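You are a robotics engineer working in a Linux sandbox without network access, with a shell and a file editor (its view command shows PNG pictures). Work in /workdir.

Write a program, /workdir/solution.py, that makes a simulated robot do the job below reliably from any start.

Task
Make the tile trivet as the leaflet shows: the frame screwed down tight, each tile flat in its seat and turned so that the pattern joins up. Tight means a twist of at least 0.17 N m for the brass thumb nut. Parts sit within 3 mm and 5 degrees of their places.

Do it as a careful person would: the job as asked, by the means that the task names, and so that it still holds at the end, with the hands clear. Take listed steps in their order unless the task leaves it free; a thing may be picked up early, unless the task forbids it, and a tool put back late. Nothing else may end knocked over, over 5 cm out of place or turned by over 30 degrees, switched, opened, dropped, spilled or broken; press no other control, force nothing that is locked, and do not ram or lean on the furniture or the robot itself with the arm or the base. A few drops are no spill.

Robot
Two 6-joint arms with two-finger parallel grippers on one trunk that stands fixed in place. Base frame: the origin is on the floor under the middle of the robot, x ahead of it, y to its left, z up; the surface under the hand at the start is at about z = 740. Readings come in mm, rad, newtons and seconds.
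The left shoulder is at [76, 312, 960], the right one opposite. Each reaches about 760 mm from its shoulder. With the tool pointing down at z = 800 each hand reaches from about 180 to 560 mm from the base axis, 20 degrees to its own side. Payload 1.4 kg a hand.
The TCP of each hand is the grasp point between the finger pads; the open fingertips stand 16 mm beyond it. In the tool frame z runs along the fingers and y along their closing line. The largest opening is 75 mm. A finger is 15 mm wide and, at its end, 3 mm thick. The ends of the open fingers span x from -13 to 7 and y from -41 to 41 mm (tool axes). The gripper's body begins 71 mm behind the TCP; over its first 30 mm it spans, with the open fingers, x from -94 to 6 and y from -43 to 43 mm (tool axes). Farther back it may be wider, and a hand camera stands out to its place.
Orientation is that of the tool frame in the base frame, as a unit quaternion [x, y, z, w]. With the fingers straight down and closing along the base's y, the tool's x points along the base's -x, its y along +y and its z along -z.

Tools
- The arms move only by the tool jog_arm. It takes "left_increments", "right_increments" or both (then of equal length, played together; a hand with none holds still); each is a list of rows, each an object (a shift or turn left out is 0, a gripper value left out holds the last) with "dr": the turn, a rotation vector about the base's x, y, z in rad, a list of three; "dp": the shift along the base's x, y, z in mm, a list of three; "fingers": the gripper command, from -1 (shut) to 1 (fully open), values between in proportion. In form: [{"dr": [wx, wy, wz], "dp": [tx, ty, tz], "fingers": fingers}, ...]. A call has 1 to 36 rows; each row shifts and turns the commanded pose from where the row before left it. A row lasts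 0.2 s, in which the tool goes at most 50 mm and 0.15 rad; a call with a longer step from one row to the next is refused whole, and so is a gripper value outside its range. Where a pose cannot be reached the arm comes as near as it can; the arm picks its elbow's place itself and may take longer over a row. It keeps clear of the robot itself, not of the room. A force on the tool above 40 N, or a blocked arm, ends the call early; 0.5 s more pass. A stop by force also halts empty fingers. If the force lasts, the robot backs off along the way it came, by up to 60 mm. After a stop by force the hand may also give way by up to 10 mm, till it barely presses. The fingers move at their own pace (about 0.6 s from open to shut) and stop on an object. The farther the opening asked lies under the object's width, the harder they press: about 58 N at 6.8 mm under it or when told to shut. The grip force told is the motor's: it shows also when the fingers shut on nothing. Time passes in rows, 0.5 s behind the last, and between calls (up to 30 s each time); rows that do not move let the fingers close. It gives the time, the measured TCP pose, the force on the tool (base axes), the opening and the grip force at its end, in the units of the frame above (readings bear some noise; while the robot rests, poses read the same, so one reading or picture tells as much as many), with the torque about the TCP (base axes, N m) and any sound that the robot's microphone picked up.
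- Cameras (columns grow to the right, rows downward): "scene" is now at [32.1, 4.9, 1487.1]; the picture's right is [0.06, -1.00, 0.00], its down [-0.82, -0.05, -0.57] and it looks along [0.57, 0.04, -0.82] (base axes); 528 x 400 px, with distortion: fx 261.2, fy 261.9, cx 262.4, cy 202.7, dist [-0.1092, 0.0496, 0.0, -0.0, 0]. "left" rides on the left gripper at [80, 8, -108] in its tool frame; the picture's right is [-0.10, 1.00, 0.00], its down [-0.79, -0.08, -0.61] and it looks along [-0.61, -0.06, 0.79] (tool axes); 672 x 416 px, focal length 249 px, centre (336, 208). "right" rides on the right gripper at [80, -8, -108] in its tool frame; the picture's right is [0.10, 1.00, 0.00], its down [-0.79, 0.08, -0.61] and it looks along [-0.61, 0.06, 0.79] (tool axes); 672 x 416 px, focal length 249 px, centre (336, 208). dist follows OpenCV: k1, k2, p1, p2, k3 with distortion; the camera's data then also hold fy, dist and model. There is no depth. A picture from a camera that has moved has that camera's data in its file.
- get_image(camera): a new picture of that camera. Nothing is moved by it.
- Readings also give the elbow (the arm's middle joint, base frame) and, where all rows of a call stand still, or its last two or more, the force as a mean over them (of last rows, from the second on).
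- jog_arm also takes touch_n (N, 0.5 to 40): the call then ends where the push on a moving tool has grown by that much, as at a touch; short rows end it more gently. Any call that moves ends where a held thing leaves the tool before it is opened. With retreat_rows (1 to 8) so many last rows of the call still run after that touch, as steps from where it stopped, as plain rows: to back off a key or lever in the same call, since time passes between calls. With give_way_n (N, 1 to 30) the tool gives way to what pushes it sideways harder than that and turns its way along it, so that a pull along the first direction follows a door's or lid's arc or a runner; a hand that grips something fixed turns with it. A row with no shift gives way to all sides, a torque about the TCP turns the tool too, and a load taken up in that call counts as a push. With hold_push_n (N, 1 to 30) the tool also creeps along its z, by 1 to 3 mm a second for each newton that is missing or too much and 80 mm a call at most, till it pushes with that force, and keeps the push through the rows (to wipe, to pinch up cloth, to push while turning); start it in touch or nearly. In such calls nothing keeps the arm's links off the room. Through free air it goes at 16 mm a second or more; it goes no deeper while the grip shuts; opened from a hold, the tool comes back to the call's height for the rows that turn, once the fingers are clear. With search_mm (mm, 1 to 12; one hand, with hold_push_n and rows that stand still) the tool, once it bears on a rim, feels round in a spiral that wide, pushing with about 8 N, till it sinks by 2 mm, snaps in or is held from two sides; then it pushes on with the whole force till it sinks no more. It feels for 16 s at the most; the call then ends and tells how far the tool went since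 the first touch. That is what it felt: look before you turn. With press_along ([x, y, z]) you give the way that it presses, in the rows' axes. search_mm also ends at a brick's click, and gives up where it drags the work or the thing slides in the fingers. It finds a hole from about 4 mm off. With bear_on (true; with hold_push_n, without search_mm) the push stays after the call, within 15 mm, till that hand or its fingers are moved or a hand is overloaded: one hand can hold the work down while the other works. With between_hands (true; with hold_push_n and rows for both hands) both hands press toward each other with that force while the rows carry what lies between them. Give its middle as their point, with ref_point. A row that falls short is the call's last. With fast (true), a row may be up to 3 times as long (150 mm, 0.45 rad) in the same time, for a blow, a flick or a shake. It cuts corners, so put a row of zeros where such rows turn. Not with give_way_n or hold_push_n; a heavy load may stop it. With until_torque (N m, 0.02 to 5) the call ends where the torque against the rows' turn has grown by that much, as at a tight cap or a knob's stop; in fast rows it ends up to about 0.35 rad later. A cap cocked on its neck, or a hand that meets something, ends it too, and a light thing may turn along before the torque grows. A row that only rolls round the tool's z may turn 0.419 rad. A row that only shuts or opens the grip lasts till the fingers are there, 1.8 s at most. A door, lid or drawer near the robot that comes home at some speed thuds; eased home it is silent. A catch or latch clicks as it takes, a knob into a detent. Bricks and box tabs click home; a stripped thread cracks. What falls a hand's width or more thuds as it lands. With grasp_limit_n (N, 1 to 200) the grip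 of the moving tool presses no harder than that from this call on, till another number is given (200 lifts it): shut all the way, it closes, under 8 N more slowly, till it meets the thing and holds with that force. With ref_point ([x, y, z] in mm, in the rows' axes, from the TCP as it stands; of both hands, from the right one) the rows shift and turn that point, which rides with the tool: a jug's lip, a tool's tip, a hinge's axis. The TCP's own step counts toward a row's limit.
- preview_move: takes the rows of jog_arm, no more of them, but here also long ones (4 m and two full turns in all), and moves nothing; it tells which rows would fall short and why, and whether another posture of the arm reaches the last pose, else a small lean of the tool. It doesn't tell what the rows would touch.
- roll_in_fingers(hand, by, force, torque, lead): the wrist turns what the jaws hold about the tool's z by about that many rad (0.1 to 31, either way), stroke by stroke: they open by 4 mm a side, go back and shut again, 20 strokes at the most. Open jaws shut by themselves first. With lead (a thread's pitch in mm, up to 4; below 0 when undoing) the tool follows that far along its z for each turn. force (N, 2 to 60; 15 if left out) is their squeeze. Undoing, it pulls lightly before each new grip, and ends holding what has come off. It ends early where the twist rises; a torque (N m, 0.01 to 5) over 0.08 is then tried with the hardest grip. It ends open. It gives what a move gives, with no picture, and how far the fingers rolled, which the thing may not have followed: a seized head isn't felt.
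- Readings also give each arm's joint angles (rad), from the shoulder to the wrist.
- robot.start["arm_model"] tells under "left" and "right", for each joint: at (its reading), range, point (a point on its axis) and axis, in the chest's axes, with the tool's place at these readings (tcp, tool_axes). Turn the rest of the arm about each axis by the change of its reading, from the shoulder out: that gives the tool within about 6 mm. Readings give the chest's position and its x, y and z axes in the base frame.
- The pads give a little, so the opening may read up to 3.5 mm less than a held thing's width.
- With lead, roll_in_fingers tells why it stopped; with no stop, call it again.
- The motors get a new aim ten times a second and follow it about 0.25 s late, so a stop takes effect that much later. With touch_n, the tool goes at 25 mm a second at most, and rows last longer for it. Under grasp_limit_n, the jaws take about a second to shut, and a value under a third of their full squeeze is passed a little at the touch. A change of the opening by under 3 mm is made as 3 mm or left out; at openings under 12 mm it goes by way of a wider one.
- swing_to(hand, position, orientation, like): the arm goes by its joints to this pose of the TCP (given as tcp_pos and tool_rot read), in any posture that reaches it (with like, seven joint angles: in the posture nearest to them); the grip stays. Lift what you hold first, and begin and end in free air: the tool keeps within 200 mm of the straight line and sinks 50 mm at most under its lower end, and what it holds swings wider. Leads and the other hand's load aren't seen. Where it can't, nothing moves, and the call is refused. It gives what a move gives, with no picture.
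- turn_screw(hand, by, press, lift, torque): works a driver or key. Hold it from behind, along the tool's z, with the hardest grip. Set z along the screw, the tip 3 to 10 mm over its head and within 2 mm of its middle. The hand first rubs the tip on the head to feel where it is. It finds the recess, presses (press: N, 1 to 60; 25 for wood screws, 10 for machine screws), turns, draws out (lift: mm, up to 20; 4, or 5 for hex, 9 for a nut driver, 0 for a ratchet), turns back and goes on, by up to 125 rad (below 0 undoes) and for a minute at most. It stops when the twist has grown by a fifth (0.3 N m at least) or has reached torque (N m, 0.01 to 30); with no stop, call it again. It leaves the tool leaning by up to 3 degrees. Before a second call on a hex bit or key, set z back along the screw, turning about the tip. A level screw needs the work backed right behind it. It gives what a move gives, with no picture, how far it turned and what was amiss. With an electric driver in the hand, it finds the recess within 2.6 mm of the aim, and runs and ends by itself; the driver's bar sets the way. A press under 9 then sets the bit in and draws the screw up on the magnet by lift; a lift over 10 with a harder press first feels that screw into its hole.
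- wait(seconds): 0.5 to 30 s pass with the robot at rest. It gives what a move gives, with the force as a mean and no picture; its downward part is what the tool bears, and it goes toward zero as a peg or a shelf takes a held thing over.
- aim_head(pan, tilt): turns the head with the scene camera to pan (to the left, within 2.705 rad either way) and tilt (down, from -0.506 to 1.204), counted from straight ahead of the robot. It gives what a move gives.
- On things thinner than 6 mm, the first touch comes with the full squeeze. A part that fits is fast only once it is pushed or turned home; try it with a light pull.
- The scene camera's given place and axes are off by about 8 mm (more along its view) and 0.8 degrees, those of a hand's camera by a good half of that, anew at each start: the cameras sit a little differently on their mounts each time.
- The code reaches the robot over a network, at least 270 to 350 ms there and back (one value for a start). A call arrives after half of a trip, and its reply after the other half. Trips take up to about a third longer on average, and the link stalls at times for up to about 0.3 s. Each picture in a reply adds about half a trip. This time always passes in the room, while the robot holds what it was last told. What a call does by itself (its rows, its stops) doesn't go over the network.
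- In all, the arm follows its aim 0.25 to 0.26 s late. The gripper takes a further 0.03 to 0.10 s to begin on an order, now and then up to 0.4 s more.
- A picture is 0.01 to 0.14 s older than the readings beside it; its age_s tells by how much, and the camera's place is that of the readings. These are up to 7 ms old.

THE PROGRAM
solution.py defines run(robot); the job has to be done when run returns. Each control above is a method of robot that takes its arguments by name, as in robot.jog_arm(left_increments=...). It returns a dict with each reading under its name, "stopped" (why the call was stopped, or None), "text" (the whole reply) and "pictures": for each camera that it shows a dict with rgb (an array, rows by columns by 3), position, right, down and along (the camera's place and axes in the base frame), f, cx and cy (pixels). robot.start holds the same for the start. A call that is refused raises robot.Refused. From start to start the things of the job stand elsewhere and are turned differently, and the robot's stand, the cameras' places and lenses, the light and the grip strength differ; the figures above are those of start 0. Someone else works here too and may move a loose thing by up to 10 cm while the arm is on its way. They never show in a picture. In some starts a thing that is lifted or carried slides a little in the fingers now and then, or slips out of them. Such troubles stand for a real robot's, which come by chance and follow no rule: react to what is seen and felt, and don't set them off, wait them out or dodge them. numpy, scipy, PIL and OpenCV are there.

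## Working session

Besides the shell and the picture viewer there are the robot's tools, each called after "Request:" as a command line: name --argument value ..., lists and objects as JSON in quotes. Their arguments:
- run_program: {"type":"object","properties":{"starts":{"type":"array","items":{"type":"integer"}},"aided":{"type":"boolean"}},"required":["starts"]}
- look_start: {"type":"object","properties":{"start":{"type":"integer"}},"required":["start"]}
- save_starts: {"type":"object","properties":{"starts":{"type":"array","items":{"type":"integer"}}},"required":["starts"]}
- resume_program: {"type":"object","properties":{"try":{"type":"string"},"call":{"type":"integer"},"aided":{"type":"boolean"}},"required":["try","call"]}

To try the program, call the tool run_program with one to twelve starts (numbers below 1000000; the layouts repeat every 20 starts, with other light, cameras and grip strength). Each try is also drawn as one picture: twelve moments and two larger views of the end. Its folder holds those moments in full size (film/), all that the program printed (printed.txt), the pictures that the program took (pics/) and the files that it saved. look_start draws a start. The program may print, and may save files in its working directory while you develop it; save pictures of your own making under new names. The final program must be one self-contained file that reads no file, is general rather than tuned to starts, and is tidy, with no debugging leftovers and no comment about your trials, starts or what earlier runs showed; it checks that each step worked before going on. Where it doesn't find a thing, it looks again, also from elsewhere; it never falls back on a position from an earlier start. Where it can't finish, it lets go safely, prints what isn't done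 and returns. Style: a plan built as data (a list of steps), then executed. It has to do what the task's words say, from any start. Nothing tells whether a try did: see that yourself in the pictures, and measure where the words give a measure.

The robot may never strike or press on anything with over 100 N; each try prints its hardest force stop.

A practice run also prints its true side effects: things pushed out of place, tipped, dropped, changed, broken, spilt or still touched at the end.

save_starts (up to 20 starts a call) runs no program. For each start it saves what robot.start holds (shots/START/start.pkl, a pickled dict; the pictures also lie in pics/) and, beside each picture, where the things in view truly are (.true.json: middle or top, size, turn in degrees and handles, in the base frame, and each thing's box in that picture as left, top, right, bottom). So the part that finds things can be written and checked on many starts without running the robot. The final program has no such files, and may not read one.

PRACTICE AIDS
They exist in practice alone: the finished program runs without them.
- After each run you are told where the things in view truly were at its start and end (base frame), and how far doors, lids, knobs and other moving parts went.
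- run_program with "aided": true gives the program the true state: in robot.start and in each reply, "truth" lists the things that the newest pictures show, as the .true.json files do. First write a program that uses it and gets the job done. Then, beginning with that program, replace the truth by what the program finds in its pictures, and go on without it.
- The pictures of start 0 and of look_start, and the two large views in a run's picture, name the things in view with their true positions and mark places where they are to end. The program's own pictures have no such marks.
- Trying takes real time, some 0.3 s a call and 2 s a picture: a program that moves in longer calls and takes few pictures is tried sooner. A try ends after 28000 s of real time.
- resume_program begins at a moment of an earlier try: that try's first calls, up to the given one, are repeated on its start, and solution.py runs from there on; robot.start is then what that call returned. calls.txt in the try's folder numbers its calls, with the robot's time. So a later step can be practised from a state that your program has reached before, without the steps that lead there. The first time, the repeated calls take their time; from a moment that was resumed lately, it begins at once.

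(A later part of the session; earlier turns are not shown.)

```bash
cd /workdir; cat src/c_render.py src/d_models.py
```

```text
# ---------------------------------------------------------------- drawing models and fitting them to pictures

MAT, WOOD = (150, 155, 165), (170, 145, 115)


@dataclass
class Face:
    points: np.ndarray
    normal: np.ndarray
    colour: np.ndarray
    texture: np.ndarray = None


def hull_faces(points, colour, side_shade=0.55, top=None, texture=None):
    """The faces of the convex body round the points; the upward one may have its own look."""
    points = np.asarray(points, float)
    planes, faces = [], []
    for plane in ConvexHull(points).equations:
        if any(norm(plane - other) < 1e-4 for other in planes):
            continue
        planes.append(plane)
        n = plane[:3]
        ring = points[np.abs(points @ n + plane[3]) < 1e-4]
        d = ring - ring.mean(0)
        ring = ring[np.argsort(np.arctan2(d @ np.cross(n, d[0]), d @ d[0]))]
        shade = side_shade + (1 - side_shade) * max(n[2], 0)
        is_top = n[2] > 0.999
        look = np.array(top if is_top and top is not None else colour, np.float32) * shade
        faces.append(Face(ring, n, look, texture if is_top else None))
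    return faces


def box(xs, ys, zs, colour, **look):
    return hull_faces(list(itertools.product(xs, ys, zs)), colour, **look)


def circle(x, y, z, radius, count=16):
    a = np.arange(count) * 2 * np.pi / count
    return np.c_[x + radius * np.cos(a), y + radius * np.sin(a), np.full(count, z)]


def lathe(x, y, profile, colour, count=16, **look):
    return hull_faces(np.vstack([circle(x, y, z, r, count) for r, z in profile]), colour, **look)


def placed(T, faces):
    """The faces of a model, carried into another frame."""
    return [Face(apply(T, f.points), T[:3, :3] @ f.normal, f.colour,
                 None if f.texture is None else (f.texture[0], T @ f.texture[1])) for f in faces]


@dataclass
class View:
    """A picture without lens distortion; camera is where the readings put it."""
    rgb: np.ndarray
    K: np.ndarray
    camera: np.ndarray
    clear: np.ndarray

    def project(self, points):
        p = np.asarray(points) @ self.K.T
        return p[..., :2] / np.maximum(p[..., 2:], 1e-3)

    def rays(self, pixels):
        pixels = np.asarray(pixels, float)
        return np.concatenate([pixels, np.ones(pixels.shape[:-1] + (1,))], -1) @ np.linalg.inv(self.K).T

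    def crop(self, left, top, right, bottom, scale=1):
        """A part of the picture, made smaller by a whole factor."""
        h, w = self.clear.shape
        left, top = int(np.clip(left, 0, w - 8 * scale)), int(np.clip(top, 0, h - 8 * scale))
        cols = max(8, (int(min(right, w)) - left) // scale)
        rows = max(8, (int(min(bottom, h)) - top) // scale)
        part = np.s_[top:top + rows * scale, left:left + cols * scale]
        K = rescaled(self.K - [[0, 0, left], [0, 0, top], [0, 0, 0]], 1 / scale)
        rgb = cv2.resize(self.rgb[part], (cols, rows), interpolation=cv2.INTER_AREA)
        clear = cv2.resize(self.clear[part].astype(np.float32), (cols, rows), interpolation=cv2.INTER_AREA)
        return View(rgb, K, self.camera, clear > 0.99)


def rescaled(K, factor):
    return np.array([[factor, 0, (factor - 1) / 2], [0, factor, (factor - 1) / 2], [0, 0, 1]]) @ K


def make_view(picture):
    K = np.array([[picture["f"], 0, picture["cx"]], [0, picture.get("fy", picture["f"]), picture["cy"]], [0, 0, 1]])
    rgb = np.asarray(picture["rgb"], np.float32)
    if picture.get("dist") is not None:
        rgb = cv2.undistort(rgb, K, np.asarray(picture["dist"], float))
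    axes = np.column_stack([picture["right"], picture["down"], picture["along"]])
    camera = pose(picture["position"], Rotation.from_matrix(axes).as_matrix())
    return View(rgb, K, camera, np.ones(rgb.shape[:2], bool))


def clip_near(points, near=12.0):
    if points[:, 2].min() >= near:
        return points
    kept = []
    for a, b in zip(points, np.roll(points, -1, 0)):
        if a[2] >= near:
            kept.append(a)
        if (a[2] >= near) != (b[2] >= near):
            kept.append(a + (b - a) * (near - a[2]) / (b[2] - a[2]))
    return np.array(kept).reshape(-1, 3)


def render(view, bodies, fine, background):
    """Draws (pose in the camera's frame, faces) pairs.

    Gives the picture, and at fine times its size the inverse depth and the index of the body.
    """
    h, w = view.clear.shape
    K = rescaled(view.K, fine)
    K_inv = np.linalg.inv(K)
    size = np.array([w * fine, h * fine])
    nearness = np.zeros(size[::-1], np.float32)
    label = np.zeros(size[::-1], np.int16)
    colours, owners, textured = [np.float32(background)], [-1], []
    for index, (T, faces) in enumerate(bodies):
        R, t = T[:3, :3], T[:3, 3]
        eye = -R.T @ t
        for face in faces:
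            offset = face.normal @ (face.points[0] - eye)
            if offset > -0.05:
                continue
            points = clip_near(face.points @ R.T + t)
            if len(points) < 3:
                continue
            pixels = points @ K[:2].T / points[:, 2:]
            low = np.maximum(np.floor(pixels.min(0)), 0).astype(int)
            high = np.minimum(np.ceil(pixels.max(0)) + 1, size).astype(int)
            if (high <= low).any():
                continue
            part = np.s_[low[1]:high[1], low[0]:high[0]]
            u = np.arange(low[0], high[0], dtype=np.float32)
            v = np.arange(low[1], high[1], dtype=np.float32)[:, None]
            inside = convex_mask(pixels, u, v)
            a, b, c = np.float32(R @ face.normal @ K_inv / offset)
            near = a * u + (b * v + c)
            inside &= near > nearness[part]
            np.copyto(nearness[part], near, where=inside)
            np.copyto(label[part], len(colours), where=inside)
            if face.texture is not None:
                textured.append((len(colours), part, low, face.texture[0], T @ face.texture[1]))
            colours.append(face.colour)
            owners.append(index)
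    image = np.take(np.array(colours).clip(0, 255).astype(np.uint8), label, axis=0)
    for number, part, low, bitmap, T in textured:
        H = (K - [[0, 0, low[0]], [0, 0, low[1]], [0, 0, 0]]) @ T[:3, [0, 1, 3]]
        inside = label[part] == number
        drawn = cv2.warpPerspective(bitmap, H, inside.shape[::-1], borderMode=cv2.BORDER_REPLICATE)
        np.copyto(image[part], drawn, where=inside[..., None])
    image = cv2.resize(image, (w, h), interpolation=cv2.INTER_AREA).astype(np.float32)
    return image, nearness, np.take(np.array(owners, np.int8), label)


def convex_mask(corners, u, v):
    """Which pixels of the grid (u across, v down) lie in the convex polygon."""
    step = np.concatenate([corners[1:], corners[:1]]) - corners
    dv = np.where(np.abs(step[:, 1]) < 1e-9, 1e-9, step[:, 1])
    t = (v - corners[:, 1]) / dv
    crossing = corners[:, 0] + t * step[:, 0]
    hit = (t >= 0) & (t <= 1)
    first = np.where(hit, crossing, np.inf).min(1, keepdims=True).astype(np.float32)
    last = np.where(hit, crossing, -np.inf).max(1, keepdims=True).astype(np.float32)
    return (u >= first) & (u <= last)


OPPONENT = np.float32([[0.33, 0.33, 0.33], [0.6, 0, -0.6], [-0.4, 0.8, -0.4]])


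def opponent(rgb, blur):
    return cv2.GaussianBlur(cv2.transform(rgb, OPPONENT), (0, 0), blur)


def profiles(image, centres, normals, reach):
    """Slope of the colour along each normal, in steps of half a pixel."""
    steps = np.arange(-2 * reach - 1, 2 * reach + 2) * 0.5
    grid = (centres[:, None] + steps[:, None] * normals[:, None]).astype(np.float32)
    values = cv2.remap(image, grid, None, cv2.INTER_CUBIC, borderMode=cv2.BORDER_REPLICATE)
    return values[:, 2:] - values[:, :-2]


def edge_samples(drawn, spacing):
    """Points on the edges of a drawn picture, with the edges' normals."""
    gx = cv2.Sobel(drawn, cv2.CV_32F, 1, 0, scale=0.125)
    gy = cv2.Sobel(drawn, cv2.CV_32F, 0, 1, scale=0.125)
    ones = np.ones((1, 3), np.float32)
    xx, xy, yy = (cv2.transform(m, ones) for m in (gx * gx, gx * gy, gy * gy))
    energy = xx + yy
    h, w = (np.array(energy.shape) // spacing) * spacing
    cells = energy[:h, :w].reshape(h // spacing, spacing, w // spacing, spacing).swapaxes(1, 2)
    cells = cells.reshape(h // spacing, w // spacing, -1)
    row, col = np.nonzero(cells.max(2) > 16)
    best = cells[row, col].argmax(1)
    v, u = row * spacing + best // spacing, col * spacing + best % spacing
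    crest = energy[v, u] > 0.6 * cv2.dilate(energy, np.ones((3, 3)))[v, u]
    xx, xy, yy = (cv2.GaussianBlur(m, (0, 0), 1.2)[v, u] for m in (xx, xy, yy))
    straight = np.hypot(xx - yy, 2 * xy) > 0.6 * (xx + yy)
    angle = 0.5 * np.arctan2(2 * xy, xx - yy)
    keep = crest & straight
    return np.c_[u, v][keep].astype(float), np.c_[np.cos(angle), np.sin(angle)][keep]


def look_up(image, pixels):
    h, w = image.shape[:2]
    index = np.rint(pixels).astype(int)
    return image[np.clip(index[..., 1], 0, h - 1), np.clip(index[..., 0], 0, w - 1)]


def match_profiles(drawn, seen, centres, normals, outline, reach, half=3):
    """For each edge point the three best shifts along its normal, and how well they match.

    On the outline, where the ground's colour isn't known, a step to any colour counts nearly as much.
    """
    window = np.exp(-0.5 * (np.arange(-2 * half, 2 * half + 1) * 0.5 / (0.6 * half)) ** 2).astype(np.float32)
    model = profiles(drawn, centres, normals, half)
    real = profiles(seen, centres, normals, half + reach)
    weighted = model * window[:, None]
    slides = sliding_window_view(real, len(window), axis=1)
    dot = np.einsum("nkcs,nsc->nk", slides, weighted)
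    shape = np.einsum("nsc,nc->ns", weighted, model[:, 2 * half]) / (np.linalg.norm(model[:, 2 * half], axis=1)[:, None] + 1e-6)
    dot = np.maximum(dot, 0.87 * outline[:, None] * np.linalg.norm(np.einsum("nkcs,ns->nkc", slides, shape), axis=2))
    power = sliding_window_view((real ** 2).sum(2), len(window), axis=1) @ window
    own = (model * weighted).sum((1, 2))[:, None]
    score = dot / np.sqrt(own * (power + 0.02 * own + 8))
    before, at, after = score[:, :-2], score[:, 1:-1], score[:, 2:]
    peaks = np.where((at >= before) & (at > after), at, 0)
    order = np.argsort(-peaks, axis=1)[:, :3]
    before, at, after, peaks = (np.take_along_axis(m, order, 1) for m in (before, at, after, peaks))
    between = 0.5 * (before - after) / np.minimum(before - 2 * at + after, -1e-6)
    return (order + 1 + np.clip(between, -0.5, 0.5)) * 0.5 - reach, np.maximum(peaks, 0)


@dataclass
class Edges:
    """Edge points of a model (camera frame) and where the picture shows such edges."""
    pixels: np.ndarray
    normals: np.ndarray
    points: np.ndarray
    shifts: np.ndarray
    scores: np.ndarray


def find_edges(view, T, faces, others, reach, fine, background, spacing=3):
    drawn, nearness, owner = render(view, [(T, faces)] + list(others), fine, background)
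    drawn = opponent(drawn, 0.9)
    pixels, normals = edge_samples(drawn, spacing)
    sides = (pixels[:, None] + np.array([-1.5, 0, 1.5])[:, None] * normals[:, None] + 0.5) * fine - 0.5
    near = look_up(nearness, sides)
    front = near.argmax(1)[:, None]
    owners = look_up(owner, sides)
    mine = np.take_along_axis(owners, front, 1)[:, 0] == 0
    clear = cv2.erode(view.clear.astype(np.uint8), np.ones((5, 5)), borderValue=0)
    keep = mine & (look_up(clear, pixels) > 0)
    if keep.sum() < 8:
        return None
    pixels, normals = pixels[keep], normals[keep]
    points = view.rays(pixels) / near.max(1)[keep, None]
    shifts, scores = match_profiles(drawn, opponent(view.rgb, 0.6), pixels, normals, owners[keep].any(1), reach)
    scores = scores * (look_up(clear, pixels[:, None] + shifts[..., None] * normals[:, None]) > 0)
    return Edges(pixels, normals, points, shifts, scores)


def edge_jacobian(view, points, normals, origin):
    """Pixels along each normal for a shift of the body and a turn about its origin."""
    z = points[:, 2:]
    g = normals * [view.K[0, 0], view.K[1, 1]]
    g = np.c_[g, -(g * points[:, :2] / z).sum(1)] / z
    return np.c_[g, np.cross(points - origin, g)]


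@dataclass
class Fit:
    """A pose in the camera's frame, its covariance, and the share of edge points that agree."""
    T: np.ndarray
    cov: np.ndarray
    agree: float = 0.0
    count: int = 0
    points: np.ndarray = None
    hits: np.ndarray = None

    def spread(self, point=(0, 0, 0)):
        """Standard deviation (mm) of a point of the body, in its worst direction."""
        J = np.c_[np.eye(3), np.cross(self.T[:3, :3] @ np.asarray(point, float), np.eye(3))]
        return float(np.sqrt(np.linalg.eigvalsh(J @ self.cov @ J.T)[-1]))


def solve_edges(view, edges, T, expected, prior, reach):
    """The pose that agrees with most matched edges; prior is the information about expected."""
    local = apply(inv(T), edges.points)
    quality = edges.scores ** 4
    trust = min(1.0, (30 / len(local)) ** 0.5) / 0.45 ** 2
    for width in np.geomspace(max(reach * 0.6, 0.8), 0.6, 10):
        points = apply(T, local)
        slid = ((view.project(points) - edges.pixels) * edges.normals).sum(1)
        error = edges.shifts - slid[:, None]
        weight = quality * np.exp(-0.5 * (error / width) ** 2)
        weight /= weight.sum(1, keepdims=True) + 0.15
        J = edge_jacobian(view, points, edges.normals, T[:3, 3])
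        scale = trust * (0.6 / width) ** 2
        information = scale * (J.T * weight.sum(1)) @ J + prior
        pull = scale * J.T @ (weight * error).sum(1) + prior @ gap(expected, T)
        T = moved(T, np.linalg.solve(information, pull))
    hits = ((np.abs(error) < 1.0) & (edges.scores > 0.6)).any(1)
    return Fit(T, np.linalg.inv(information), float(hits.mean()), len(hits), local, hits)


def extent(view, T, faces, margin):
    points = apply(T, np.vstack([f.points for f in faces]))
    if points[:, 2].min() < 12:
        return 0, 0, view.clear.shape[1], view.clear.shape[0]
    pixels = view.project(points)
    return (*(pixels.min(0) - margin), *(pixels.max(0) + margin))


def loose_prior(mm, degrees):
    return np.diag(1 / np.r_[np.full(3, mm), np.full(3, degrees * DEG)] ** 2)


def fit(view, T, faces, prior, passes, others=(), fixed_to_it=(), background=MAT, expected=None):
    """Moves a model (pose T in the camera's frame) till its edges lie on the picture's.

    Each pass gives the factor by which the picture is made smaller and the reach in its pixels.
    """
    expected = T if expected is None else expected
    result = Fit(T, np.linalg.inv(prior))
    for number, (scale, reach) in enumerate(passes):
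        part = view.crop(*extent(view, result.T, faces, (reach + 6) * scale), scale)
        fine = 3 if number == len(passes) - 1 else 2
        spacing = 3 if part.clear.size > 6000 else 2
        carried = result.T @ inv(T)
        around = list(others) + [(carried @ place, shape) for place, shape in fixed_to_it]
        edges = find_edges(part, result.T, faces, around, reach, fine, background, spacing)
        if edges is None:
            return Fit(T, np.linalg.inv(prior))
        result = solve_edges(part, edges, result.T, expected, prior, reach)
    return result


def features(rgb, clear):
    """Colour edges of like strength whatever the light."""
    image = opponent(np.log(rgb + 25), 0.8) * np.float32([0.6, 1, 1])
    g = np.dstack([cv2.Sobel(image, cv2.CV_32F, 1, 0, scale=0.125), cv2.Sobel(image, cv2.CV_32F, 0, 1, scale=0.125)])
    g /= np.sqrt((g ** 2).sum(2, keepdims=True) + 0.03 ** 2)
    return g * cv2.erode(clear.astype(np.uint8), np.ones((3, 3)))[..., None]


def correlate(image, template):
    return sum(cv2.matchTemplate(np.ascontiguousarray(image[..., c:c + 3]), np.ascontiguousarray(template[..., c:c + 3]),
                                 cv2.TM_CCORR) for c in (0, 3))


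def search(view, T, faces, reach, scale, spins=(0,), background=MAT):
    """Swings a model about the camera to where, within reach pixels, it looks most like the picture."""
    part = view.crop(*extent(view, T, faces, reach + 4 * scale), scale)
    pad = reach // scale
    seen = np.pad(features(part.rgb, part.clear), ((pad, pad), (pad, pad), (0, 0)))
    best = (-1, T)
    for spin in spins:
        trial = T @ turn(z=spin)
        drawn, _, owner = render(part, [(trial, faces)], 2, background)
        if owner.max() < 0:
            continue
        template = features(drawn, np.ones_like(part.clear))
        score = correlate(seen, template) / ((template ** 2).sum() + 1e-6)
        v, u = np.unravel_index(score.argmax(), score.shape)
        if score[v, u] > best[0]:
            centre = np.argwhere(owner == 0).mean(0)[::-1] / 2
            a, b = (r / norm(r) for r in part.rays([centre, centre + [u - pad, v - pad]]))
            best = (score[v, u], turn(*np.cross(a, b)) @ trial)
    return best[1]


# ---------------------------------------------------------------- what the things look like (mm)

PLYWOOD, RIB, STEEL = (222, 200, 150), (200, 195, 190), (185, 185, 195)
PINE, WALNUT, BRASS, RUBBER = (215, 170, 110), (118, 74, 64), (140, 100, 25), (35, 32, 32)
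WHITE, YELLOW, BLUE = (230, 230, 228), (225, 185, 35), (45, 70, 160)
GREEN, RED, CLAY = (65, 135, 80), (185, 65, 45), (135, 65, 40)

TABLE_Z, MAT_Z, BOARD_Z = 740.0, 748.0, 757.0
BOARD_HALF, PITCH, RIB_HEIGHT = 103.0, 53.2, 2.8
STUD, STUD_HEIGHT = 91.0, 21.0
MAT_X, MAT_Y = (-121, 200), (-444, 444)  # from the base's middle, as are the two battens of the rack
BATTENS_X, BATTENS_Y, BATTEN_TOP = ((-55, -45), (45, 55)), (-354, -150), 755.0
WALL_Y = 585.0  # the wall at the table's left end, less some room
SIGNS = list(itertools.product((-1, 1), repeat=2))


def board_faces():
    """The base in its jig, with the origin in the middle of its top."""
    half, low = BOARD_HALF, MAT_Z - BOARD_Z
    faces = box((-half, half), (-half, half), (low, 0), PLYWOOD, side_shade=0.5)
    for s in (-1, 1):
        across, along = (s * PITCH / 2 - 0.9, s * PITCH / 2 + 0.9), (-71.5, 71.5)
        faces += box(across, along, (0, RIB_HEIGHT), RIB, side_shade=0.4)
        faces += box(along, across, (0, RIB_HEIGHT), RIB, side_shade=0.4)
        faces += box((-14, 14), (s * half, s * (half + 9.5)), (low, low + 6), PINE)
    for a, b in SIGNS:
        faces += lathe(a * STUD, b * STUD, [(2.9, 0), (2.9, STUD_HEIGHT - 1.5), (2.1, STUD_HEIGHT)], STEEL, 12, side_shade=0.8)
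        faces += box((a * half, a * (half + 9.5)), (b * 46, b * 74), (low, low + 6), PINE)
    return faces


def rail_faces(colour, lap):
    faces = box((-78.35, 78.35), (-12, 12), (-5.1, 5.3), colour)
    for s in (-1, 1):
        faces += box((s * 78.35, s * BOARD_HALF), (-12, 12), lap, colour)
        faces.append(Face(circle(s * STUD, 0, lap[1] + 0.05, 3.6), np.array([0, 0, 1.0]), np.float32(colour) * 0.3))
    return faces


def nut_faces():
    faces = lathe(0, 0, [(11.75, -3), (11.75, 7.2), (11, 8)], BRASS, 24, side_shade=1)
    faces += lathe(0, 0, [(7.4, -8), (7.4, -3)], BRASS, side_shade=1)
    for face in faces:
        if face.normal[2] < -0.99:
            face.colour = face.colour * np.float32([0.95, 0.75, 0.6])
    return faces + [Face(circle(0, 0, -8.05, 3.1), np.array([0, 0, -1.0]), np.float32(RUBBER))]


def tile_glaze(name, per_mm=8):
    """A tile's pattern as a bitmap, and where that lies. Outward is +x, for a corner tile +x +y."""
    image = np.zeros((52 * per_mm, 52 * per_mm, 3), np.uint8)

    def fill(outline, colour, drawn_round):
        points = [np.int32(np.rint(((outline[:, :2] + 26) * per_mm - 0.5) * 16))]
        cv2.fillPoly(image, points, colour, cv2.LINE_AA, 4)
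        if drawn_round:
            cv2.polylines(image, points, True, (90, 80, 60), 1, cv2.LINE_AA, 4)

    def disc(centre, radius, colour, drawn_round=False):
        fill(circle(*centre, 0, radius, 180), colour, drawn_round)

    def leaf(centre, angle, first, last, width, colour):
        t = np.linspace(0, 1, 40)
        half = np.c_[first + (last - first) * t, width * np.sin(np.pi * t), 0 * t]
        fill(apply(shift(*centre) @ turn(z=angle), np.r_[half, half[::-1] * [1, -1, 1]]), colour, True)

    if name == "middle tile":
        image[:] = WHITE
        disc((0, 0), 24.6, GREEN)
        for quarter in np.arange(4) * np.pi / 2:
            leaf((0, 0), quarter, 3.5, 22.1, 4.2, WHITE)
            leaf((0, 0), quarter + np.pi / 4, 5, 17.7, 2.55, WHITE)
        disc((0, 0), 4.5, YELLOW)
    else:
        hub = (-52, -52 if name == "corner tile" else 0)
        image[:] = BLUE
        for radius, colour in ((74.9, WHITE), (71.3, YELLOW), (32.7, WHITE)):
            disc(hub, radius, colour, radius < 74)
        if name == "edge tile":
            leaf((0, 0), 0, -18.8, 17.1, 8.2, WHITE)
            disc((8.5, 0), 3.9, RED)
        else:
            leaf(hub, np.pi / 4, 36.7, 73.1, 12, BLUE)
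            leaf(hub, np.pi / 4, 78.2, 107.2, 5.8, WHITE)
    return image, shift(0.5 / per_mm - 26, 0.5 / per_mm - 26, 6) @ np.diag([1 / per_mm, 1 / per_mm, 1, 1])


def tile_faces(name):
    cut = 1.5 if name == "middle tile" else 0
    corners = {(a * x, b * y, z) for a, b in SIGNS for x, y in ((25, 25 - cut), (25 - cut, 25)) for z in (-6, 6)}
    return hull_faces(sorted(corners), CLAY, texture=tile_glaze(name))


def finger_points(opening):
    """For each finger the corners of its lower and of its upper half, in the tool's frame."""
    sections = [(16, -5, 0, 1.92, 1.92), (-12.9, -31.5, 0.73, 3, 7.36), (-57, -69.4, 2.85, 10, 25.76)]
    rings = [np.array([[far, inner, z], [far, thin, z], [6, thick, z], [6, inner, z]]) for z, far, inner, thin, thick in sections]
    return [(np.r_[a, b] + [0, opening / 2, 0]) * [1, s, 1] for s in (-1, 1) for a, b in zip(rings, rings[1:])]


def finger_faces(opening):
    return [face for points in finger_points(opening) for face in hull_faces(points, RUBBER, side_shade=1)]


@dataclass(eq=False)
class Kind:
    """A kind of part, with the origin in its middle; it looks the same when turned by period."""
    name: str
    size: tuple
    period: float
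    faces: list
    count: int


LIGHT_RAIL = Kind("light rail", (206, 24, 11), np.pi, rail_faces(PINE, (-5.1, 0)), 2)
DARK_RAIL = Kind("dark rail", (206, 24, 11), np.pi, rail_faces(WALNUT, (0.1, 5.3)), 2)
NUT = Kind("thumb nut", (24, 24, 16), 15 * DEG, nut_faces(), 4)
MIDDLE_TILE = Kind("middle tile", (50, 50, 12), np.pi / 2, tile_faces("middle tile"), 1)
EDGE_TILE = Kind("edge tile", (50, 50, 12), 2 * np.pi, tile_faces("edge tile"), 4)
CORNER_TILE = Kind("corner tile", (50, 50, 12), 2 * np.pi, tile_faces("corner tile"), 4)
RAILS, TILES = (LIGHT_RAIL, DARK_RAIL), (MIDDLE_TILE, EDGE_TILE, CORNER_TILE)
BOARD = Kind("base", (206, 206, 0), 0, board_faces(), 1)
```

```bash
cd /workdir; cat src/e_spot.py src/f_hand.py src/g_route.py src/h_plan.py
```

```text
# ---------------------------------------------------------------- finding things anywhere in a picture

SURROUND = (160, 150, 140)  # between the mat's grey and the table's wood


def tones(rgb, blur):
    return opponent(np.log(rgb + 25), blur) * np.float32([0.7, 1, 1.5])


def from_above(view, camera, z, low, high, step):
    """The picture laid out on the level z: x runs down the rows, y along the columns."""
    x, y = (np.arange(a, b, step) for a, b in zip(low, high))
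    points = apply(inv(camera), np.stack(np.broadcast_arrays(x[:, None], y, z), -1))
    pixels = view.project(points).astype(np.float32)
    clear = cv2.remap(view.clear.astype(np.uint8), pixels, None, cv2.INTER_NEAREST) * (points[..., 2] > 20)
    return cv2.remap(view.rgb, pixels, None, cv2.INTER_LINEAR), clear > 0


@functools.cache
def templates(kind, step, border=6.0):
    """A thing from straight above at many turns: turn, tones, its own mask and that with a border."""
    reach = int((np.hypot(*kind.size[:2]) / 2 + 2 * border) / step)
    height, size = 5000.0, 2 * reach + 1
    K = np.array([[height / step, 0, reach], [0, height / step, reach], [0, 0, 1]])
    camera = pose((0, 0, height), [[0, 1, 0], [1, 0, 0], [0, 0, -1]])
    view = View(None, K, camera, np.ones((size, size), bool))
    angles = np.arange(0, kind.period - 1e-6, (4 if kind in RAILS else 15) * DEG)
    made = []
    for angle in np.arange(-20, 21, 4) * DEG if kind is BOARD else angles:
        drawn, _, owner = render(view, [(inv(camera) @ turn(z=angle), kind.faces)], 3, SURROUND)
        outside = cv2.distanceTransform((owner[1::3, 1::3] < 0).astype(np.uint8), cv2.DIST_L2, 3) * step
        made.append((angle, tones(drawn, 1.1), np.float32(outside == 0), np.float32(outside <= border)))
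    return made


def spot(view, camera, kind, z, low, high, count):
    """The likeliest places of a thing whose top is near the level z, as (score, pose) pairs."""
    step = 4.0 if kind is BOARD else 3.0 if kind in RAILS else 2.0
    rgb, clear = from_above(view, camera, z, low, high, step)
    seen = tones(rgb, 0.7)
    channels = cv2.split(seen)
    squares, hidden = (seen ** 2).sum(2), 1 - clear.astype(np.float32)
    best, best_angle = np.zeros((2,) + clear.shape, np.float32)

    def total(image, kernel):
        return cv2.filter2D(image, -1, kernel, borderType=cv2.BORDER_REPLICATE)

    for angle, model, body, mask in templates(kind, step):
        area = mask.sum()
        pattern = (model - (model * mask[..., None]).sum((0, 1)) / area) * mask[..., None]
        own = (pattern ** 2).sum()
        dot = sum(total(a, b) for a, b in zip(channels, cv2.split(pattern)))
        power = total(squares, mask) - (total(seen, mask) ** 2).sum(2) / area
        hue = (total(seen, body) - (model * body[..., None]).sum((0, 1)) * np.float32([1, 0.88, 0.7])) / body.sum()
        score = dot / np.sqrt(own * (np.maximum(power, 0) + 0.15 * own))
        score *= np.exp(-((hue / np.float32([0.8, 0.4, 0.4])) ** 2).sum(2)) * (1 - total(hidden, mask) / area)
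        best_angle[score > best] = angle
        best = np.maximum(best, score)
    found = []
    for _ in range(count):
        row, col = np.unravel_index(best.argmax(), best.shape)
        T = shift(low[0] + row * step, low[1] + col * step, z - kind.size[2] / 2) @ turn(z=best_angle[row, col])
        found.append((float(best[row, col]), T))
        cv2.circle(best, (int(col), int(row)), int(0.9 * kind.size[1] / step), 0.0, -1)
    return found

# ---------------------------------------------------------------- a hand with its camera

SAFE_Z = 805.0  # clear of everything on the bench
BULK = np.array([[83, 0, -112, 18], [-44, 0, -95, 62], [-44, 0, -166, 55], [-44, 0, -230, 55]])  # camera, body, wrist: x, y, z, radius
PARKING = {"left": 400.0, "right": -490.0}  # y at which a hand waits, out of the scene camera's view
BODY_ROW = 270  # from this row on a hand's picture shows the gripper's body
COARSE, FINE = ((2, 6), (1, 5), (1, 3)), ((1, 4), (1, 3))


@functools.lru_cache(16)
def hand_points(opening):
    """Points on the fingers' lower edges and balls for the rest of the hand, with their radii."""
    z = np.array([16, 13, 10, 6, 2, -4, -12.9])
    share = (16 - z) / 28.9
    near = np.c_[6 + 0 * z, 1.92 + 5.44 * share, z]
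    far = np.c_[-5 - 26.5 * share, 1.92 + 1.1 * share, z]
    outer = np.r_[near, far, [[0.5, 1.92, 16], [6, 16, -35], [6, 26, -57], [-69, 10, -57]]]
    one = np.r_[outer, outer[:15] * [1, 0, 1]] + [0, opening / 2, 0]
    return np.r_[one, one * [1, -1, 1], BULK[:, :3]], np.r_[np.zeros(2 * len(one)), BULK[:, 3]]


@functools.cache
def surface_of(kind):
    """Points along a part's edges."""
    if kind is NUT:
        return np.r_[circle(0, 0, -8, 11), circle(0, 0, 8, 11)]
    along = np.linspace(-0.5, 0.5, kind.size[0] // 5)
    edges = [(t, s) for t in along for s in (-0.5, 0.5)] + [(s, t) for t in np.linspace(-0.5, 0.5, 10) for s in (-0.5, 0.5)]
    return np.array([(x, y, z) for x, y in edges for z in (-0.5, 0.5)]) * kind.size


def prior_in(frame, mm, degrees):
    """The information on a pose that is known so well along and about the axes of a frame."""
    weight = tolerance(frame, mm, degrees)
    return weight.T @ weight


class Hand(Arm):
    """An arm that sees: it knows where its camera sits and where the part in its fingers is."""

    def __init__(self, robot, name):
        super().__init__(robot, name)
        self.mount = inv(forward(name, self.q)) @ make_view(robot.start["pictures"][name]).camera
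        self.parking = PARKING[name]
        self.sightings = []  # (joints, fit of the base)
        self.board = None  # the base's pose as last seen from about here
        self.held, self.hold = None, None  # the part, and its pose in the tool's frame

    def picture(self):
        view = make_view(self.robot.get_image(camera=self.name)["pictures"][self.name])
        view.camera = self.tool @ self.mount
        view.clear[BODY_ROW:] = False
        return view

    def look(self):
        """A picture with the fingers masked out."""
        view = self.picture()
        fingers = np.zeros(view.clear.shape, np.uint8)
        for points in finger_points(self.opening):
            outline = cv2.convexHull(np.float32(view.project(apply(inv(self.mount), points))))
            cv2.fillConvexPoly(fingers, np.int32(np.rint(outline)), 1)
        view.clear &= cv2.dilate(fingers, np.ones((3, 3))) == 0
        return view

    def find_mount(self):
        """Finds the camera's true place from where it sees the open fingers."""
        view, faces = self.picture(), finger_faces(self.opening)
        nominal = inv(self.mount)
        found = fit(view, search(view, nominal, faces, 24, 2), faces, loose_prior(5, 0.5), COARSE, expected=nominal)
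        if found.agree < 0.6:
            raise Trouble(f"the {self.name} camera does not show the fingers clearly")
        self.mount = inv(found.T)

    def calibrate(self, board):
        """Fits the arm's own errors to the sightings of the base."""
        spread = np.r_[np.full(6, 0.03), 0.02, 0.02, 20, 20, 4, np.full(3, 0.004)]
        slack = np.diag(np.r_[np.full(3, 1.0), np.full(3, 0.003)] ** 2)
        weights = [np.linalg.cholesky(np.linalg.inv(found.cov + slack)).T for _, found in self.sightings]

        def mount_for(c):
            return pose(TIP) @ turn(*c[11:]) @ pose(-TIP) @ self.mount

        def errors(x):
            c = x * spread
            return np.concatenate([x] + [weight @ gap(inv(self.true_pose(q, c[:11]) @ mount_for(c)) @ board, found.T)
                                         for weight, (q, found) in zip(weights, self.sightings)])

        best = least_squares(errors, np.zeros(14), loss="soft_l1", f_scale=2).x * spread
        self.calibration = best[:11]
        return mount_for(best)

    def lowest(self, T):
        """The height of the lowest point of the hand and its load at a tool pose."""
        points, radii = hand_points(self.opening)
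        heights = apply(T, points)[:, 2] - radii
        if self.held:
            heights = np.r_[heights, apply(T @ self.hold, surface_of(self.held.kind))[:, 2]]
        return heights.min()

    def raised(self, T):
        return shift(z=max(0.0, SAFE_Z - self.lowest(T))) @ T

    def reach(self, goal, opening=None, step=12.0):
        self.follow(self.line(self.tool, goal, step), opening)

    def travel(self, goal, opening=None, over=True):
        """Up, across above everything on the bench, and down to the goal."""
        start = self.tool
        if not over:
            return self.reach(goal, opening)
        self.board = None
        above_start, above_goal = self.raised(start), self.raised(goal)
        first, last = self.joints_for(above_start), self.joints_for(above_goal)
        count = int(max(np.abs(last - first) / [0.07, 0.07, 0.07, 0.12, 0.12, 0.12])) + 2
        shares = (1 - np.cos(np.linspace(0, np.pi, count + 1)[1:])) / 4 + np.linspace(0, 0.5, count + 1)[1:]
        across = [self.joints_for(self.raised(self.true_pose(first + (last - first) * share))) for share in shares]
        up = self.line(start, above_start, 20) if above_start[2, 3] > start[2, 3] else []
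        down = self.line(above_goal, goal, 15) if above_goal[2, 3] > goal[2, 3] else []
        self.follow(up + across + down, opening, len(up))

    def park(self):
        goal = hand_pose((240, self.parking, 985), 0.3 * SIDE[self.name], 15 * DEG)
        if norm(gap(goal, self.tool)[:3]) > 25:
            self.travel(goal, None if self.held else FULL_OPENING)

# ---------------------------------------------------------------- choosing hands, grips and routes


@dataclass(eq=False)
class Part:
    """A part and its pose as last seen; seat is where it has been fitted."""
    kind: Kind
    T: np.ndarray
    seat: object = None
    failures: int = 0


@dataclass
class Gate:
    """A narrow place on the way into a seat: its offset in the base's axes, and the error that it allows."""
    x: float
    y: float
    height: float
    room: float

    def over(self, place):
        return shift(self.x, self.y, self.height) @ place


@dataclass(eq=False)
class Seat:
    """Where a part belongs, in the base's frame; stop is the height down to which it merely slides."""
    name: str
    kind: Kind
    T: np.ndarray
    gates: list
    stop: float = 0.0


@dataclass(eq=False)
class Grip:
    """The tool's pose in a part's frame; a rough grip is not square and only good for fetching."""
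    tool: np.ndarray
    width: float
    cost: float
    rough: bool = False

    @property
    def opening(self):
        return min(self.width + 14, FULL_OPENING)


@functools.cache
def grips_for(kind):
    """The ways to hold a part, leaving out those that its symmetry repeats."""
    made = []

    def add(azimuth, lean, back, height, cost=0.0, rough=False):
        tip = (-back - 6 * max(0, 1 - lean / 45), 0, height - kind.size[2] / 2)
        tool = turn(z=azimuth * DEG) @ hand_pose(tip, 0, lean * DEG)
        made.append(Grip(tool, 68.0 if rough else kind.size[1], cost + ((lean - 12) / 25) ** 2, rough))

    if kind in RAILS:
        for lean, back in itertools.product((10, 22, 34, 44), (27, 42, 60)):
            add(0, lean, back, 2.6, (back / 50) ** 2)
    elif kind is NUT:
        for lean, back in ((0, 0), (12, 0), (24, 0), (33, 0), (40, 0), (46, 0), (48, 4)):
            add(0, lean, back, 5.5, back / 2)
    else:
        for azimuth in range(0, round(kind.period / DEG), 90):
            for lean, back, height in itertools.product((0, 12, 24, 33, 40, 46), (0, 10), (3.5, 7.5)):
                add(azimuth, lean, back, height, back / 8 + (height > 5) * 0.7)
            for skew, lean, back in itertools.product((0, 15, 30, 45, 60, 75), (40, 49), (8, 19)):
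                add(azimuth + skew, lean, back, 4, 3 + back / 8, rough=True)
    return made


class Obstacles:
    """Boxes, given as (pose, half sizes), that a hand has to stay clear of."""

    def __init__(self, boxes):
        self.inverse = np.array([inv(T) for T, _ in boxes])
        self.half = np.array([half for _, half in boxes], float)

    def distances(self, points):
        local = np.einsum("nij,pj->npi", self.inverse[:, :3, :3], points) + self.inverse[:, None, :3, 3]
        beyond = np.abs(local) - self.half[:, None]
        return (np.linalg.norm(np.maximum(beyond, 0), axis=2) + np.minimum(beyond.max(2), 0)).min(0)

    def clearance(self, tool, opening):
        points, radii = hand_points(opening)
        return (self.distances(apply(tool, points)) - radii).min()


def fixture_boxes(board):
    def block(xs, ys, top):
        return board @ shift(np.mean(xs), np.mean(ys), top - BOARD_Z - 50), (np.ptp(xs) / 2, np.ptp(ys) / 2, 50)

    whole, half, jig = (-1000, 1000), (-BOARD_HALF, BOARD_HALF), (-BOARD_HALF - 10, BOARD_HALF + 10)
    boxes = [block(whole, whole, TABLE_Z), block(MAT_X, MAT_Y, MAT_Z), block(half, half, BOARD_Z),
             block(jig, (-74, 74), MAT_Z + 6), block((-14, 14), jig, MAT_Z + 6)]
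    for a, b in SIGNS:
        boxes.append(block((a * STUD - 4, a * STUD + 4), (b * STUD - 4, b * STUD + 4), BOARD_Z + STUD_HEIGHT))
    wall = (board @ shift(y=WALL_Y + 500), (1000, 500, 1000))
    return boxes + [block(xs, BATTENS_Y, BATTEN_TOP) for xs in BATTENS_X] + [wall]


def part_box(part):
    margin = 0 if part.seat else 2.5
    return part.T, np.array(part.kind.size) / 2 + [margin, margin, margin / 2]


def reach_cost(hand, tool):
    """Nothing in a comfortable posture, more near the joints' ends, infinite beyond them."""
    margin, elbow = hand.margin(tool), hand.joints_for(tool)[2]
    return np.inf if margin < 0.01 else 3 * max(0.0, 1 - margin / 0.3) ** 2 + 4 * max(0.0, (1 - elbow) / 0.4) ** 2


def twins(kind, T):
    return [T @ turn(z=angle) for angle in np.arange(0, 2 * np.pi - 1e-6, kind.period)]


def tipped(kind):
    """How a part may be tipped as it enters, with the cost: a rail can go on its studs a little aslant."""
    angles = [0] + [s * a for a in range(4, 21, 2) for s in (1, -1)] if kind is LIGHT_RAIL else [0]
    return [(shift(z=-5.5) @ turn(x=angle * DEG) @ shift(z=5.5), (angle / 11) ** 2) for angle in angles]


def drop_height(obstacles, tool, grip):
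    """How far above its seat a part has to be let go for the opening fingers to stay clear."""
    return next((lift for lift in np.arange(0, 8, 0.5)
                 if obstacles.clearance(shift(z=lift) @ tool, grip.width + 5) > 0.7), np.inf)


def stroke_ends(hand, nut, tool):
    """How far the hand can swing about a nut's axis from a pose: back, and in the screwing sense."""
    ends = []
    for sense in (1, -1):
        angle = 0
        while angle < 100 and hand.margin(swung(nut, sense * (angle + 5) * DEG, tool)) > 0.12:
            angle += 5
        ends.append(sense * angle * DEG)
    return ends


def screwing_grip(hands, stud):
    """The hand, and its pose in the middle of a stroke, that turn a nut in the longest easy strokes."""
    def worth(way):
        hand, grip, tool = way
        return np.ptp(stroke_ends(hand, stud, tool)) - 0.3 * reach_cost(hand, tool) - 0.5 * grip.cost

    hand, _, tool = max(((hand, grip, pose(stud[:3, 3]) @ turn(z=bearing(hand.name, stud[:, 3])) @ grip.tool)
                         for hand in hands for grip in grips_for(NUT) if not grip.rough), key=worth)
    return hand, tool


@dataclass
class Options:
    """For each hand and grip the cost of holding a part at a place, and the part's pose that is meant."""
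    cost: np.ndarray
    poses: dict


def options(hands, kind, T, obstacles, seated=False):
    grips = grips_for(kind)
    found = Options(np.full((len(hands), len(grips)), np.inf), {})
    ways = itertools.product(enumerate(hands), enumerate(grips), twins(kind, T), tipped(kind)[:None if seated else 1])
    for (h, hand), (g, grip), place, (tip, cost) in ways:
        tool = place @ tip @ grip.tool
        if seated and grip.rough or np.cos(yaw_of(tool @ FINGERS_DOWN) - bearing(hand.name, tool[:, 3])) < -0.5:
            continue
        cost += reach_cost(hand, tool)
        if cost >= found.cost[h, g]:
            continue
        if not seated:
            clearance = obstacles.clearance(tool, grip.opening)
            cost += np.inf if clearance < 0.8 else max(0.0, 2.5 - clearance)
        elif kind is not NUT:
            cost += drop_height(obstacles, tool, grip) * 0.6
        cost += 0.1 * (1 - np.cos(yaw_of(tool @ FINGERS_DOWN) - bearing(hand.name, tool[:, 3])))
        if cost < found.cost[h, g]:
            found.cost[h, g], found.poses[h, g] = cost, place
    return found


@dataclass
class Move:
    """One carry: take the part at start, and bring it to end, which may be its seat."""
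    cost: float
    hand: Hand = None
    grip: Grip = None
    start: np.ndarray = None
    end: np.ndarray = None
    final: bool = False


def best_move(hands, kind, here, there):
    grips = grips_for(kind)
    total = here.cost + there.cost + [grip.cost for grip in grips] + 3
    h, g = np.unravel_index(total.argmin(), total.shape)
    if not np.isfinite(total[h, g]):
        return Move(np.inf)
    return Move(total[h, g], hands[h], grips[g], here.poses[h, g], there.poses[h, g])


def first_move(hands, kind, here, seat, stops):
    """The first carry of the cheapest way to a seat, with up to two changes of grip on the table."""
    direct = best_move(hands, kind, here, seat)
    direct.final = True
    if direct.cost < 9:
        return direct
    stops = stops()
    last = [best_move(hands, kind, stop, seat).cost for stop in stops]
    moves = [direct]
    for stop, rest in zip(stops, last):
        move = best_move(hands, kind, here, stop)
        move.cost += min([rest] + [best_move(hands, kind, stop, other).cost + cost for other, cost in zip(stops, last)])
        moves.append(move)
    return min(moves, key=lambda move: move.cost)

# ---------------------------------------------------------------- the seats

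RAIL_TOP, LAP, THREAD = 11.0, 5.5, 5.5  # heights: the frame, its half laps, a nut that only sits on its thread


def rail_seat(name, x, y):
    """Light rails lie near and far, dark ones left and right; a dark one passes the laps best a little outward."""
    if x:
        return Seat(name, LIGHT_RAIL, shift(x * STUD, 0, LAP) @ turn(z=np.pi / 2), [Gate(0, 0, STUD_HEIGHT, 0.7)])
    return Seat(name, DARK_RAIL, shift(0, y * STUD, LAP), [Gate(0, 0, STUD_HEIGHT - LAP, 0.7), Gate(0, 0.4 * y, LAP, 0.9)])


def nut_seat(name, x, y):
    return Seat(name, NUT, shift(x * STUD, y * STUD, RAIL_TOP + 8), [Gate(0, 0, STUD_HEIGHT - RAIL_TOP - 0.7, 0.7)], THREAD)


def tile_seat(name, x, y):
    """An outer tile first goes between the frame and its neighbours, then between the ribs."""
    kind = TILES[abs(x) + abs(y)]
    outward = np.arctan2(y, x) - (np.pi / 4 if kind is CORNER_TILE else 0)
    gates = [Gate(-1.2 * x, -1.2 * y, 12, 0.9), Gate(0.1 * x, 0.1 * y, RIB_HEIGHT, 0.5)]
    return Seat(name, kind, shift(x * PITCH, y * PITCH, 6) @ turn(z=outward), gates[kind is MIDDLE_TILE:])


RAIL_SEATS = [rail_seat("far rail", 1, 0), rail_seat("near rail", -1, 0), rail_seat("left rail", 0, 1), rail_seat("right rail", 0, -1)]
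NUT_SEATS = [nut_seat("far left nut", 1, 1), nut_seat("far right nut", 1, -1),
             nut_seat("near left nut", -1, 1), nut_seat("near right nut", -1, -1)]
TILE_SEATS = [tile_seat("middle tile", 0, 0),
              tile_seat("far tile", 1, 0), tile_seat("left tile", 0, 1), tile_seat("right tile", 0, -1), tile_seat("near tile", -1, 0),
              tile_seat("far left tile", 1, 1), tile_seat("far right tile", 1, -1),
              tile_seat("near left tile", -1, 1), tile_seat("near right tile", -1, -1)]
SEATS = RAIL_SEATS + NUT_SEATS + TILE_SEATS
```

```bash
cd /workdir; cat src/i_eyes.py
```

```text
# ---------------------------------------------------------------- keeping track of the bench

PARTS_LOW, PARTS_HIGH = np.array([190.0, -700.0]), np.array([790.0, 680.0])  # where loose parts are looked for
MAT_FACES = box(MAT_X, MAT_Y, (TABLE_Z - BOARD_Z, MAT_Z - BOARD_Z), MAT)
LEAST_SCORE = {MIDDLE_TILE: 0.2, EDGE_TILE: 0.2, CORNER_TILE: 0.3, LIGHT_RAIL: 0.3, DARK_RAIL: 0.3, NUT: 0.2}


def overlap(a, b):
    """Whether two parts are too close to both be there, seen from above."""
    def spine(part):
        reach = (part.kind.size[0] - part.kind.size[1]) / 2
        return apply(part.T, np.outer(np.linspace(-reach, reach, 19), [1, 0, 0]))[:, :2]

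    nearest = np.linalg.norm(spine(a)[:, None] - spine(b), axis=2).min()
    return nearest < 0.42 * (a.kind.size[1] + b.kind.size[1])


def best_fit(fits, enough=0.75):
    """The first of the fits that is good enough; a later one has to be clearly better to count."""
    best = None
    for found in fits:
        if best is None or found.agree > best.agree + 0.04:
            best = found
        if best.agree >= enough:
            break
    return best


class Bench:
    """What is known of the base and the parts, and the looking that keeps it up to date."""

    def __init__(self, robot):
        self.robot = robot
        self.hands = [Hand(robot, name) for name in SIDE]
        self.board, self.scene_camera = None, None
        self.parts = []

    def loose(self, kind=None):
        return [part for part in self.parts if not part.seat and kind in (None, part.kind)]

    def fitted(self, without=None):
        return [part for part in self.parts if part.seat and part is not without]

    def obstacles(self, without=None):
        return Obstacles(fixture_boxes(self.board) + [part_box(part) for part in self.parts if part is not without])

    def scene_view(self):
        for hand in self.hands:
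            hand.park()
        return make_view(self.robot.get_image(camera="scene")["pictures"]["scene"])

    def find_board(self):
        """Finds the base from above; its known height then corrects the place of the scene camera."""
        view = self.scene_view()
        score, T = spot(view, view.camera, BOARD, BOARD_Z, PARTS_LOW, PARTS_HIGH, 1)[0]
        expected = inv(view.camera) @ T
        found = fit(view, expected, BOARD.faces + MAT_FACES, prior_in(expected, (9, 9, 9), (0.8, 0.8, 3)), COARSE, background=WOOD)
        log("board", score, T[:3, 3], found.agree, (view.camera @ found.T)[:3, 3])  # DEV
        if score < 0.4:
            raise Trouble("the base is not to be seen")
        seen = view.camera @ found.T
        self.board = pose((*seen[:2, 3], BOARD_Z)) @ turn(z=yaw_of(seen))
        self.scene_camera = self.board @ inv(found.T)
        self.hands[0].parking = self.board[1, 3] + WALL_Y - 110

    def find_parts(self, view=None):
        """Looks over the whole table for all the parts that are not fitted yet."""
        view, before = view or self.scene_view(), self.loose()
        self.parts = [part for part in self.parts if part.seat]
        for kind, least in LEAST_SCORE.items():
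            missing = kind.count - sum(part.kind is kind for part in self.parts)
            if not missing:
                continue
            top = MAT_Z + kind.size[2] + 7 * (kind in RAILS)
            for score, T in spot(view, self.scene_camera, kind, top - 2, PARTS_LOW, PARTS_HIGH, 24):
                part = Part(kind, shift(z=2) @ T)
                if score < least or len(self.loose(kind)) == missing:
                    break
                if apply(inv(self.board), T[:3, 3])[0] < MAT_X[1] + 5 and not any(overlap(part, other) for other in self.parts):
                    part.failures = max([0] + [old.failures for old in before if old.kind is kind and overlap(part, old)])
                    self.parts.append(part)
                    log("  found", kind.name, round(score, 2), T[:2, 3], round(yaw_of(T) / DEG))  # DEV

    def calibrate(self, hand):
        """Shows a hand's camera the base from several sides and learns the arm's errors from that."""
        hand.find_mount()
        mount, toward = hand.mount, bearing(hand.name, self.board[:3, 3])
        for swing, lean, back in ((0, 20, 150), (0, 12, 70), (50, 22, 70), (45, 42, 60), (0, 42, 40), (-45, 42, 60), (-50, 22, 70)):
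            azimuth = toward + swing * DEG
            for away in range(back - 60, 200, 20):
                tip = apply(pose(self.board[:3, 3]) @ turn(z=toward), (-away, 0, 50 + back / 2))
                goal = hand_pose(tip + [10 * np.cos(azimuth), 10 * np.sin(azimuth), 0], azimuth, lean * DEG)
                if hand.margin(goal) > 0.12:
                    break
            hand.travel(goal)
            view = hand.look()
            guess = search(view, inv(hand.tool @ mount) @ self.board, BOARD.faces, 64, 4, np.array([-4, 0, 4]) * DEG)
            found = fit(view, guess, BOARD.faces, loose_prior(20, 4), ((4, 5), (2, 6), (2, 4)) + FINE)
            log("cal", hand.name, swing, lean, round(found.agree, 2), found.count, show(gap(hand.tool @ mount @ found.T, self.board)))  # DEV
            if found.agree > 0.7:
                hand.sightings.append((hand.q, found))
                mount = hand.calibrate(self.board)
        log("calibration", hand.calibration * np.r_[np.full(8, 1000), 1, 1, 1], show(gap(mount, hand.mount)))  # DEV
        if len(hand.sightings) < 4:
            raise Trouble(f"the {hand.name} camera does not show the base clearly")
        hand.mount = mount

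    def backdrop(self, view, board, without=None):
        """The base and the parts near it as bodies in a camera's frame, given the base's pose in it."""
        bodies = [(board, BOARD.faces + MAT_FACES)]
        return bodies + [(board @ inv(self.board) @ part.T, part.kind.faces) for part in self.fitted(without)]

    def see_board(self, hand, view, loose=(), without=None):
        """The base's pose as this hand sees it now; loose are (pose, faces) pairs that lie in front of it."""
        expected = inv(view.camera) @ self.board
        guess = inv(view.camera) @ hand.board if hand.board is not None else expected
        faces, nuts = list(BOARD.faces), []
        for part in self.fitted(without):
            if part.kind is NUT:
                nuts.append((guess @ inv(self.board) @ part.T, NUT.faces))
            else:
                faces += placed(inv(self.board) @ part.T, part.kind.faces)
        found = fit(view, guess, faces, loose_prior(3, 0.5), COARSE, loose, nuts, expected=expected)
        if found.agree < 0.55:
            log("  board again", round(found.agree, 2))  # DEV
            guess = search(view, expected, faces, 24, 2)
            found = fit(view, guess, faces, loose_prior(5, 1), ((4, 4),) + COARSE, loose, nuts, expected=expected)
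        trace(hand, view, "board", found)  # DEV
        if found.agree < 0.45:
            raise Trouble("the base is not where it was")
        hand.board = view.camera @ found.T
        return hand.board

    def see_part(self, hand, view, kind, T, mm, degrees, passes=FINE, shifted=False, without=None):
        """Fits a part that is expected at T, so exactly along and about its axes; shifted, some way off."""
        guess, others = inv(view.camera) @ T, self.backdrop(view, inv(view.camera) @ (self.board if hand.board is None else hand.board), without)
        start = guess
        if shifted:
            spins = (0,) if kind is NUT else np.array([-1, 0, 1]) * (2 if kind in RAILS else 9) * DEG
            start = search(view, guess, kind.faces, 30, 2, spins)
        prior = prior_in(guess, mm, np.multiply(degrees, (0.1, 0.1, 0.01)) if kind is NUT else degrees)
        return fit(view, start, kind.faces, prior, passes, others, background=WOOD, expected=guess)

    def see_held(self, hand, view, anew=False):
        """Measures how the held part lies in the fingers; a nut's distance is only doubted once it has shifted."""
        kind, T = hand.held.kind, hand.tool @ hand.hold
        found = None
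        if kind is NUT and not anew:
            guess = inv(hand.mount) @ hand.hold
            ray = np.r_[guess[:3, 3], 0, 0, 0] / norm(guess[:3, 3])
            found = fit(view, guess, NUT.faces, loose_prior(1, 0.05) + np.outer(ray, ray) / 0.02 ** 2, FINE, background=WOOD)
        if found is None or found.agree < 0.5 or norm(gap(found.T, guess)[:3]) > 0.8:
            found = best_fit(self.see_part(hand, view, kind, T, [mm] * 3, [degrees] * 3, passes, shifted)
                             for mm, degrees, passes, shifted in ((1.5, 2, FINE, False), (4, 6, COARSE, False), (6, 10, COARSE, True)))
        trace(hand, view, "held", found)  # DEV
        if found.agree < 0.45:
            raise Trouble(f"the {kind.name} is not to be seen in the fingers")
        hand.hold = hand.mount @ found.T

    def level_under(self, points):
        """The height of the table, the mat or the rack at these points."""
        x, y, _ = apply(inv(self.board), points).T
        level = np.where((MAT_X[0] < x) & (x < MAT_X[1]) & (MAT_Y[0] < y) & (y < MAT_Y[1]), MAT_Z, TABLE_Z)
        for low, high in BATTENS_X:
            level[(low < x) & (x < high) & (BATTENS_Y[0] < y) & (y < BATTENS_Y[1])] = BATTEN_TOP
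        return np.where(np.maximum(abs(x), abs(y)) < BOARD_HALF, BOARD_Z, level)

    def resting(self, kind, T):
        """A loose part's pose, raised or lowered to where it touches what is under it."""
        points = apply(T, surface_of(kind))
        sunk = (self.level_under(points) - points[:, 2]).max()
        return T if np.abs(apply(inv(self.board), T[:3, 3])[:2]).max() < BOARD_HALF else shift(z=sunk) @ T

    def lying_flat(self, kind, T):
        """The pose of a part at about T if it lies flat."""
        flat = pose(T[:3, 3]) @ turn(z=yaw_of(T))
        if kind in RAILS or np.abs(apply(inv(self.board), T[:3, 3])[:2]).max() < BOARD_HALF:
            return self.resting(kind, flat)
        return shift(z=self.level_under(T[None, :3, 3])[0] + kind.size[2] / 2 - T[2, 3]) @ flat

    def see_lying(self, hand, view, kind, T):
        """Fits a loose part near T: lying flat if that explains the picture, else tilted."""
        flat = self.lying_flat(kind, T)
        level = [(flat, (8, 8, 2.5), (0.7, 0.7, 8), shifted) for shifted in (False, True)]
        tilted = [(start, (8, 8, 4), (8, 8, 8), shifted) for start in (T, flat) for shifted in (False, True)]
        trials = level if kind in RAILS else tilted[:1] + level + tilted[1:] if tilt_of(T) > 3 * DEG else level + tilted[2:]
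        return best_fit((self.see_part(hand, view, kind, start, mm, degrees, COARSE, shifted) for start, mm, degrees, shifted in trials), 0.88)

    def inspect(self, hand, part):
        """Looks at a loose part from close by, and round about if it is not there."""
        view, kind = hand.look(), part.kind
        found = self.see_lying(hand, view, kind, part.T)
        if found.agree < 0.62:
            log("  part again", round(found.agree, 2))  # DEV
            middle = part.T[:3, 3]
            others = [other for other in self.parts if other is not part]
            for score, T in spot(view, view.camera, kind, middle[2] + kind.size[2] / 2, middle[:2] - 170, middle[:2] + 170, 5):
                if score > 0.15 and not any(overlap(Part(kind, T), other) for other in others if other.kind is kind or kind is NUT):
                    found = max(found, self.see_lying(hand, view, kind, T), key=lambda f: f.agree)
        trace(hand, view, "part", found)  # DEV
        if found.agree < 0.55:
            raise Lost(f"the {kind.name} is not where it was")
        part.T = min(twins(kind, view.camera @ found.T), key=lambda T: norm(gap(T, part.T)[3:]))
```

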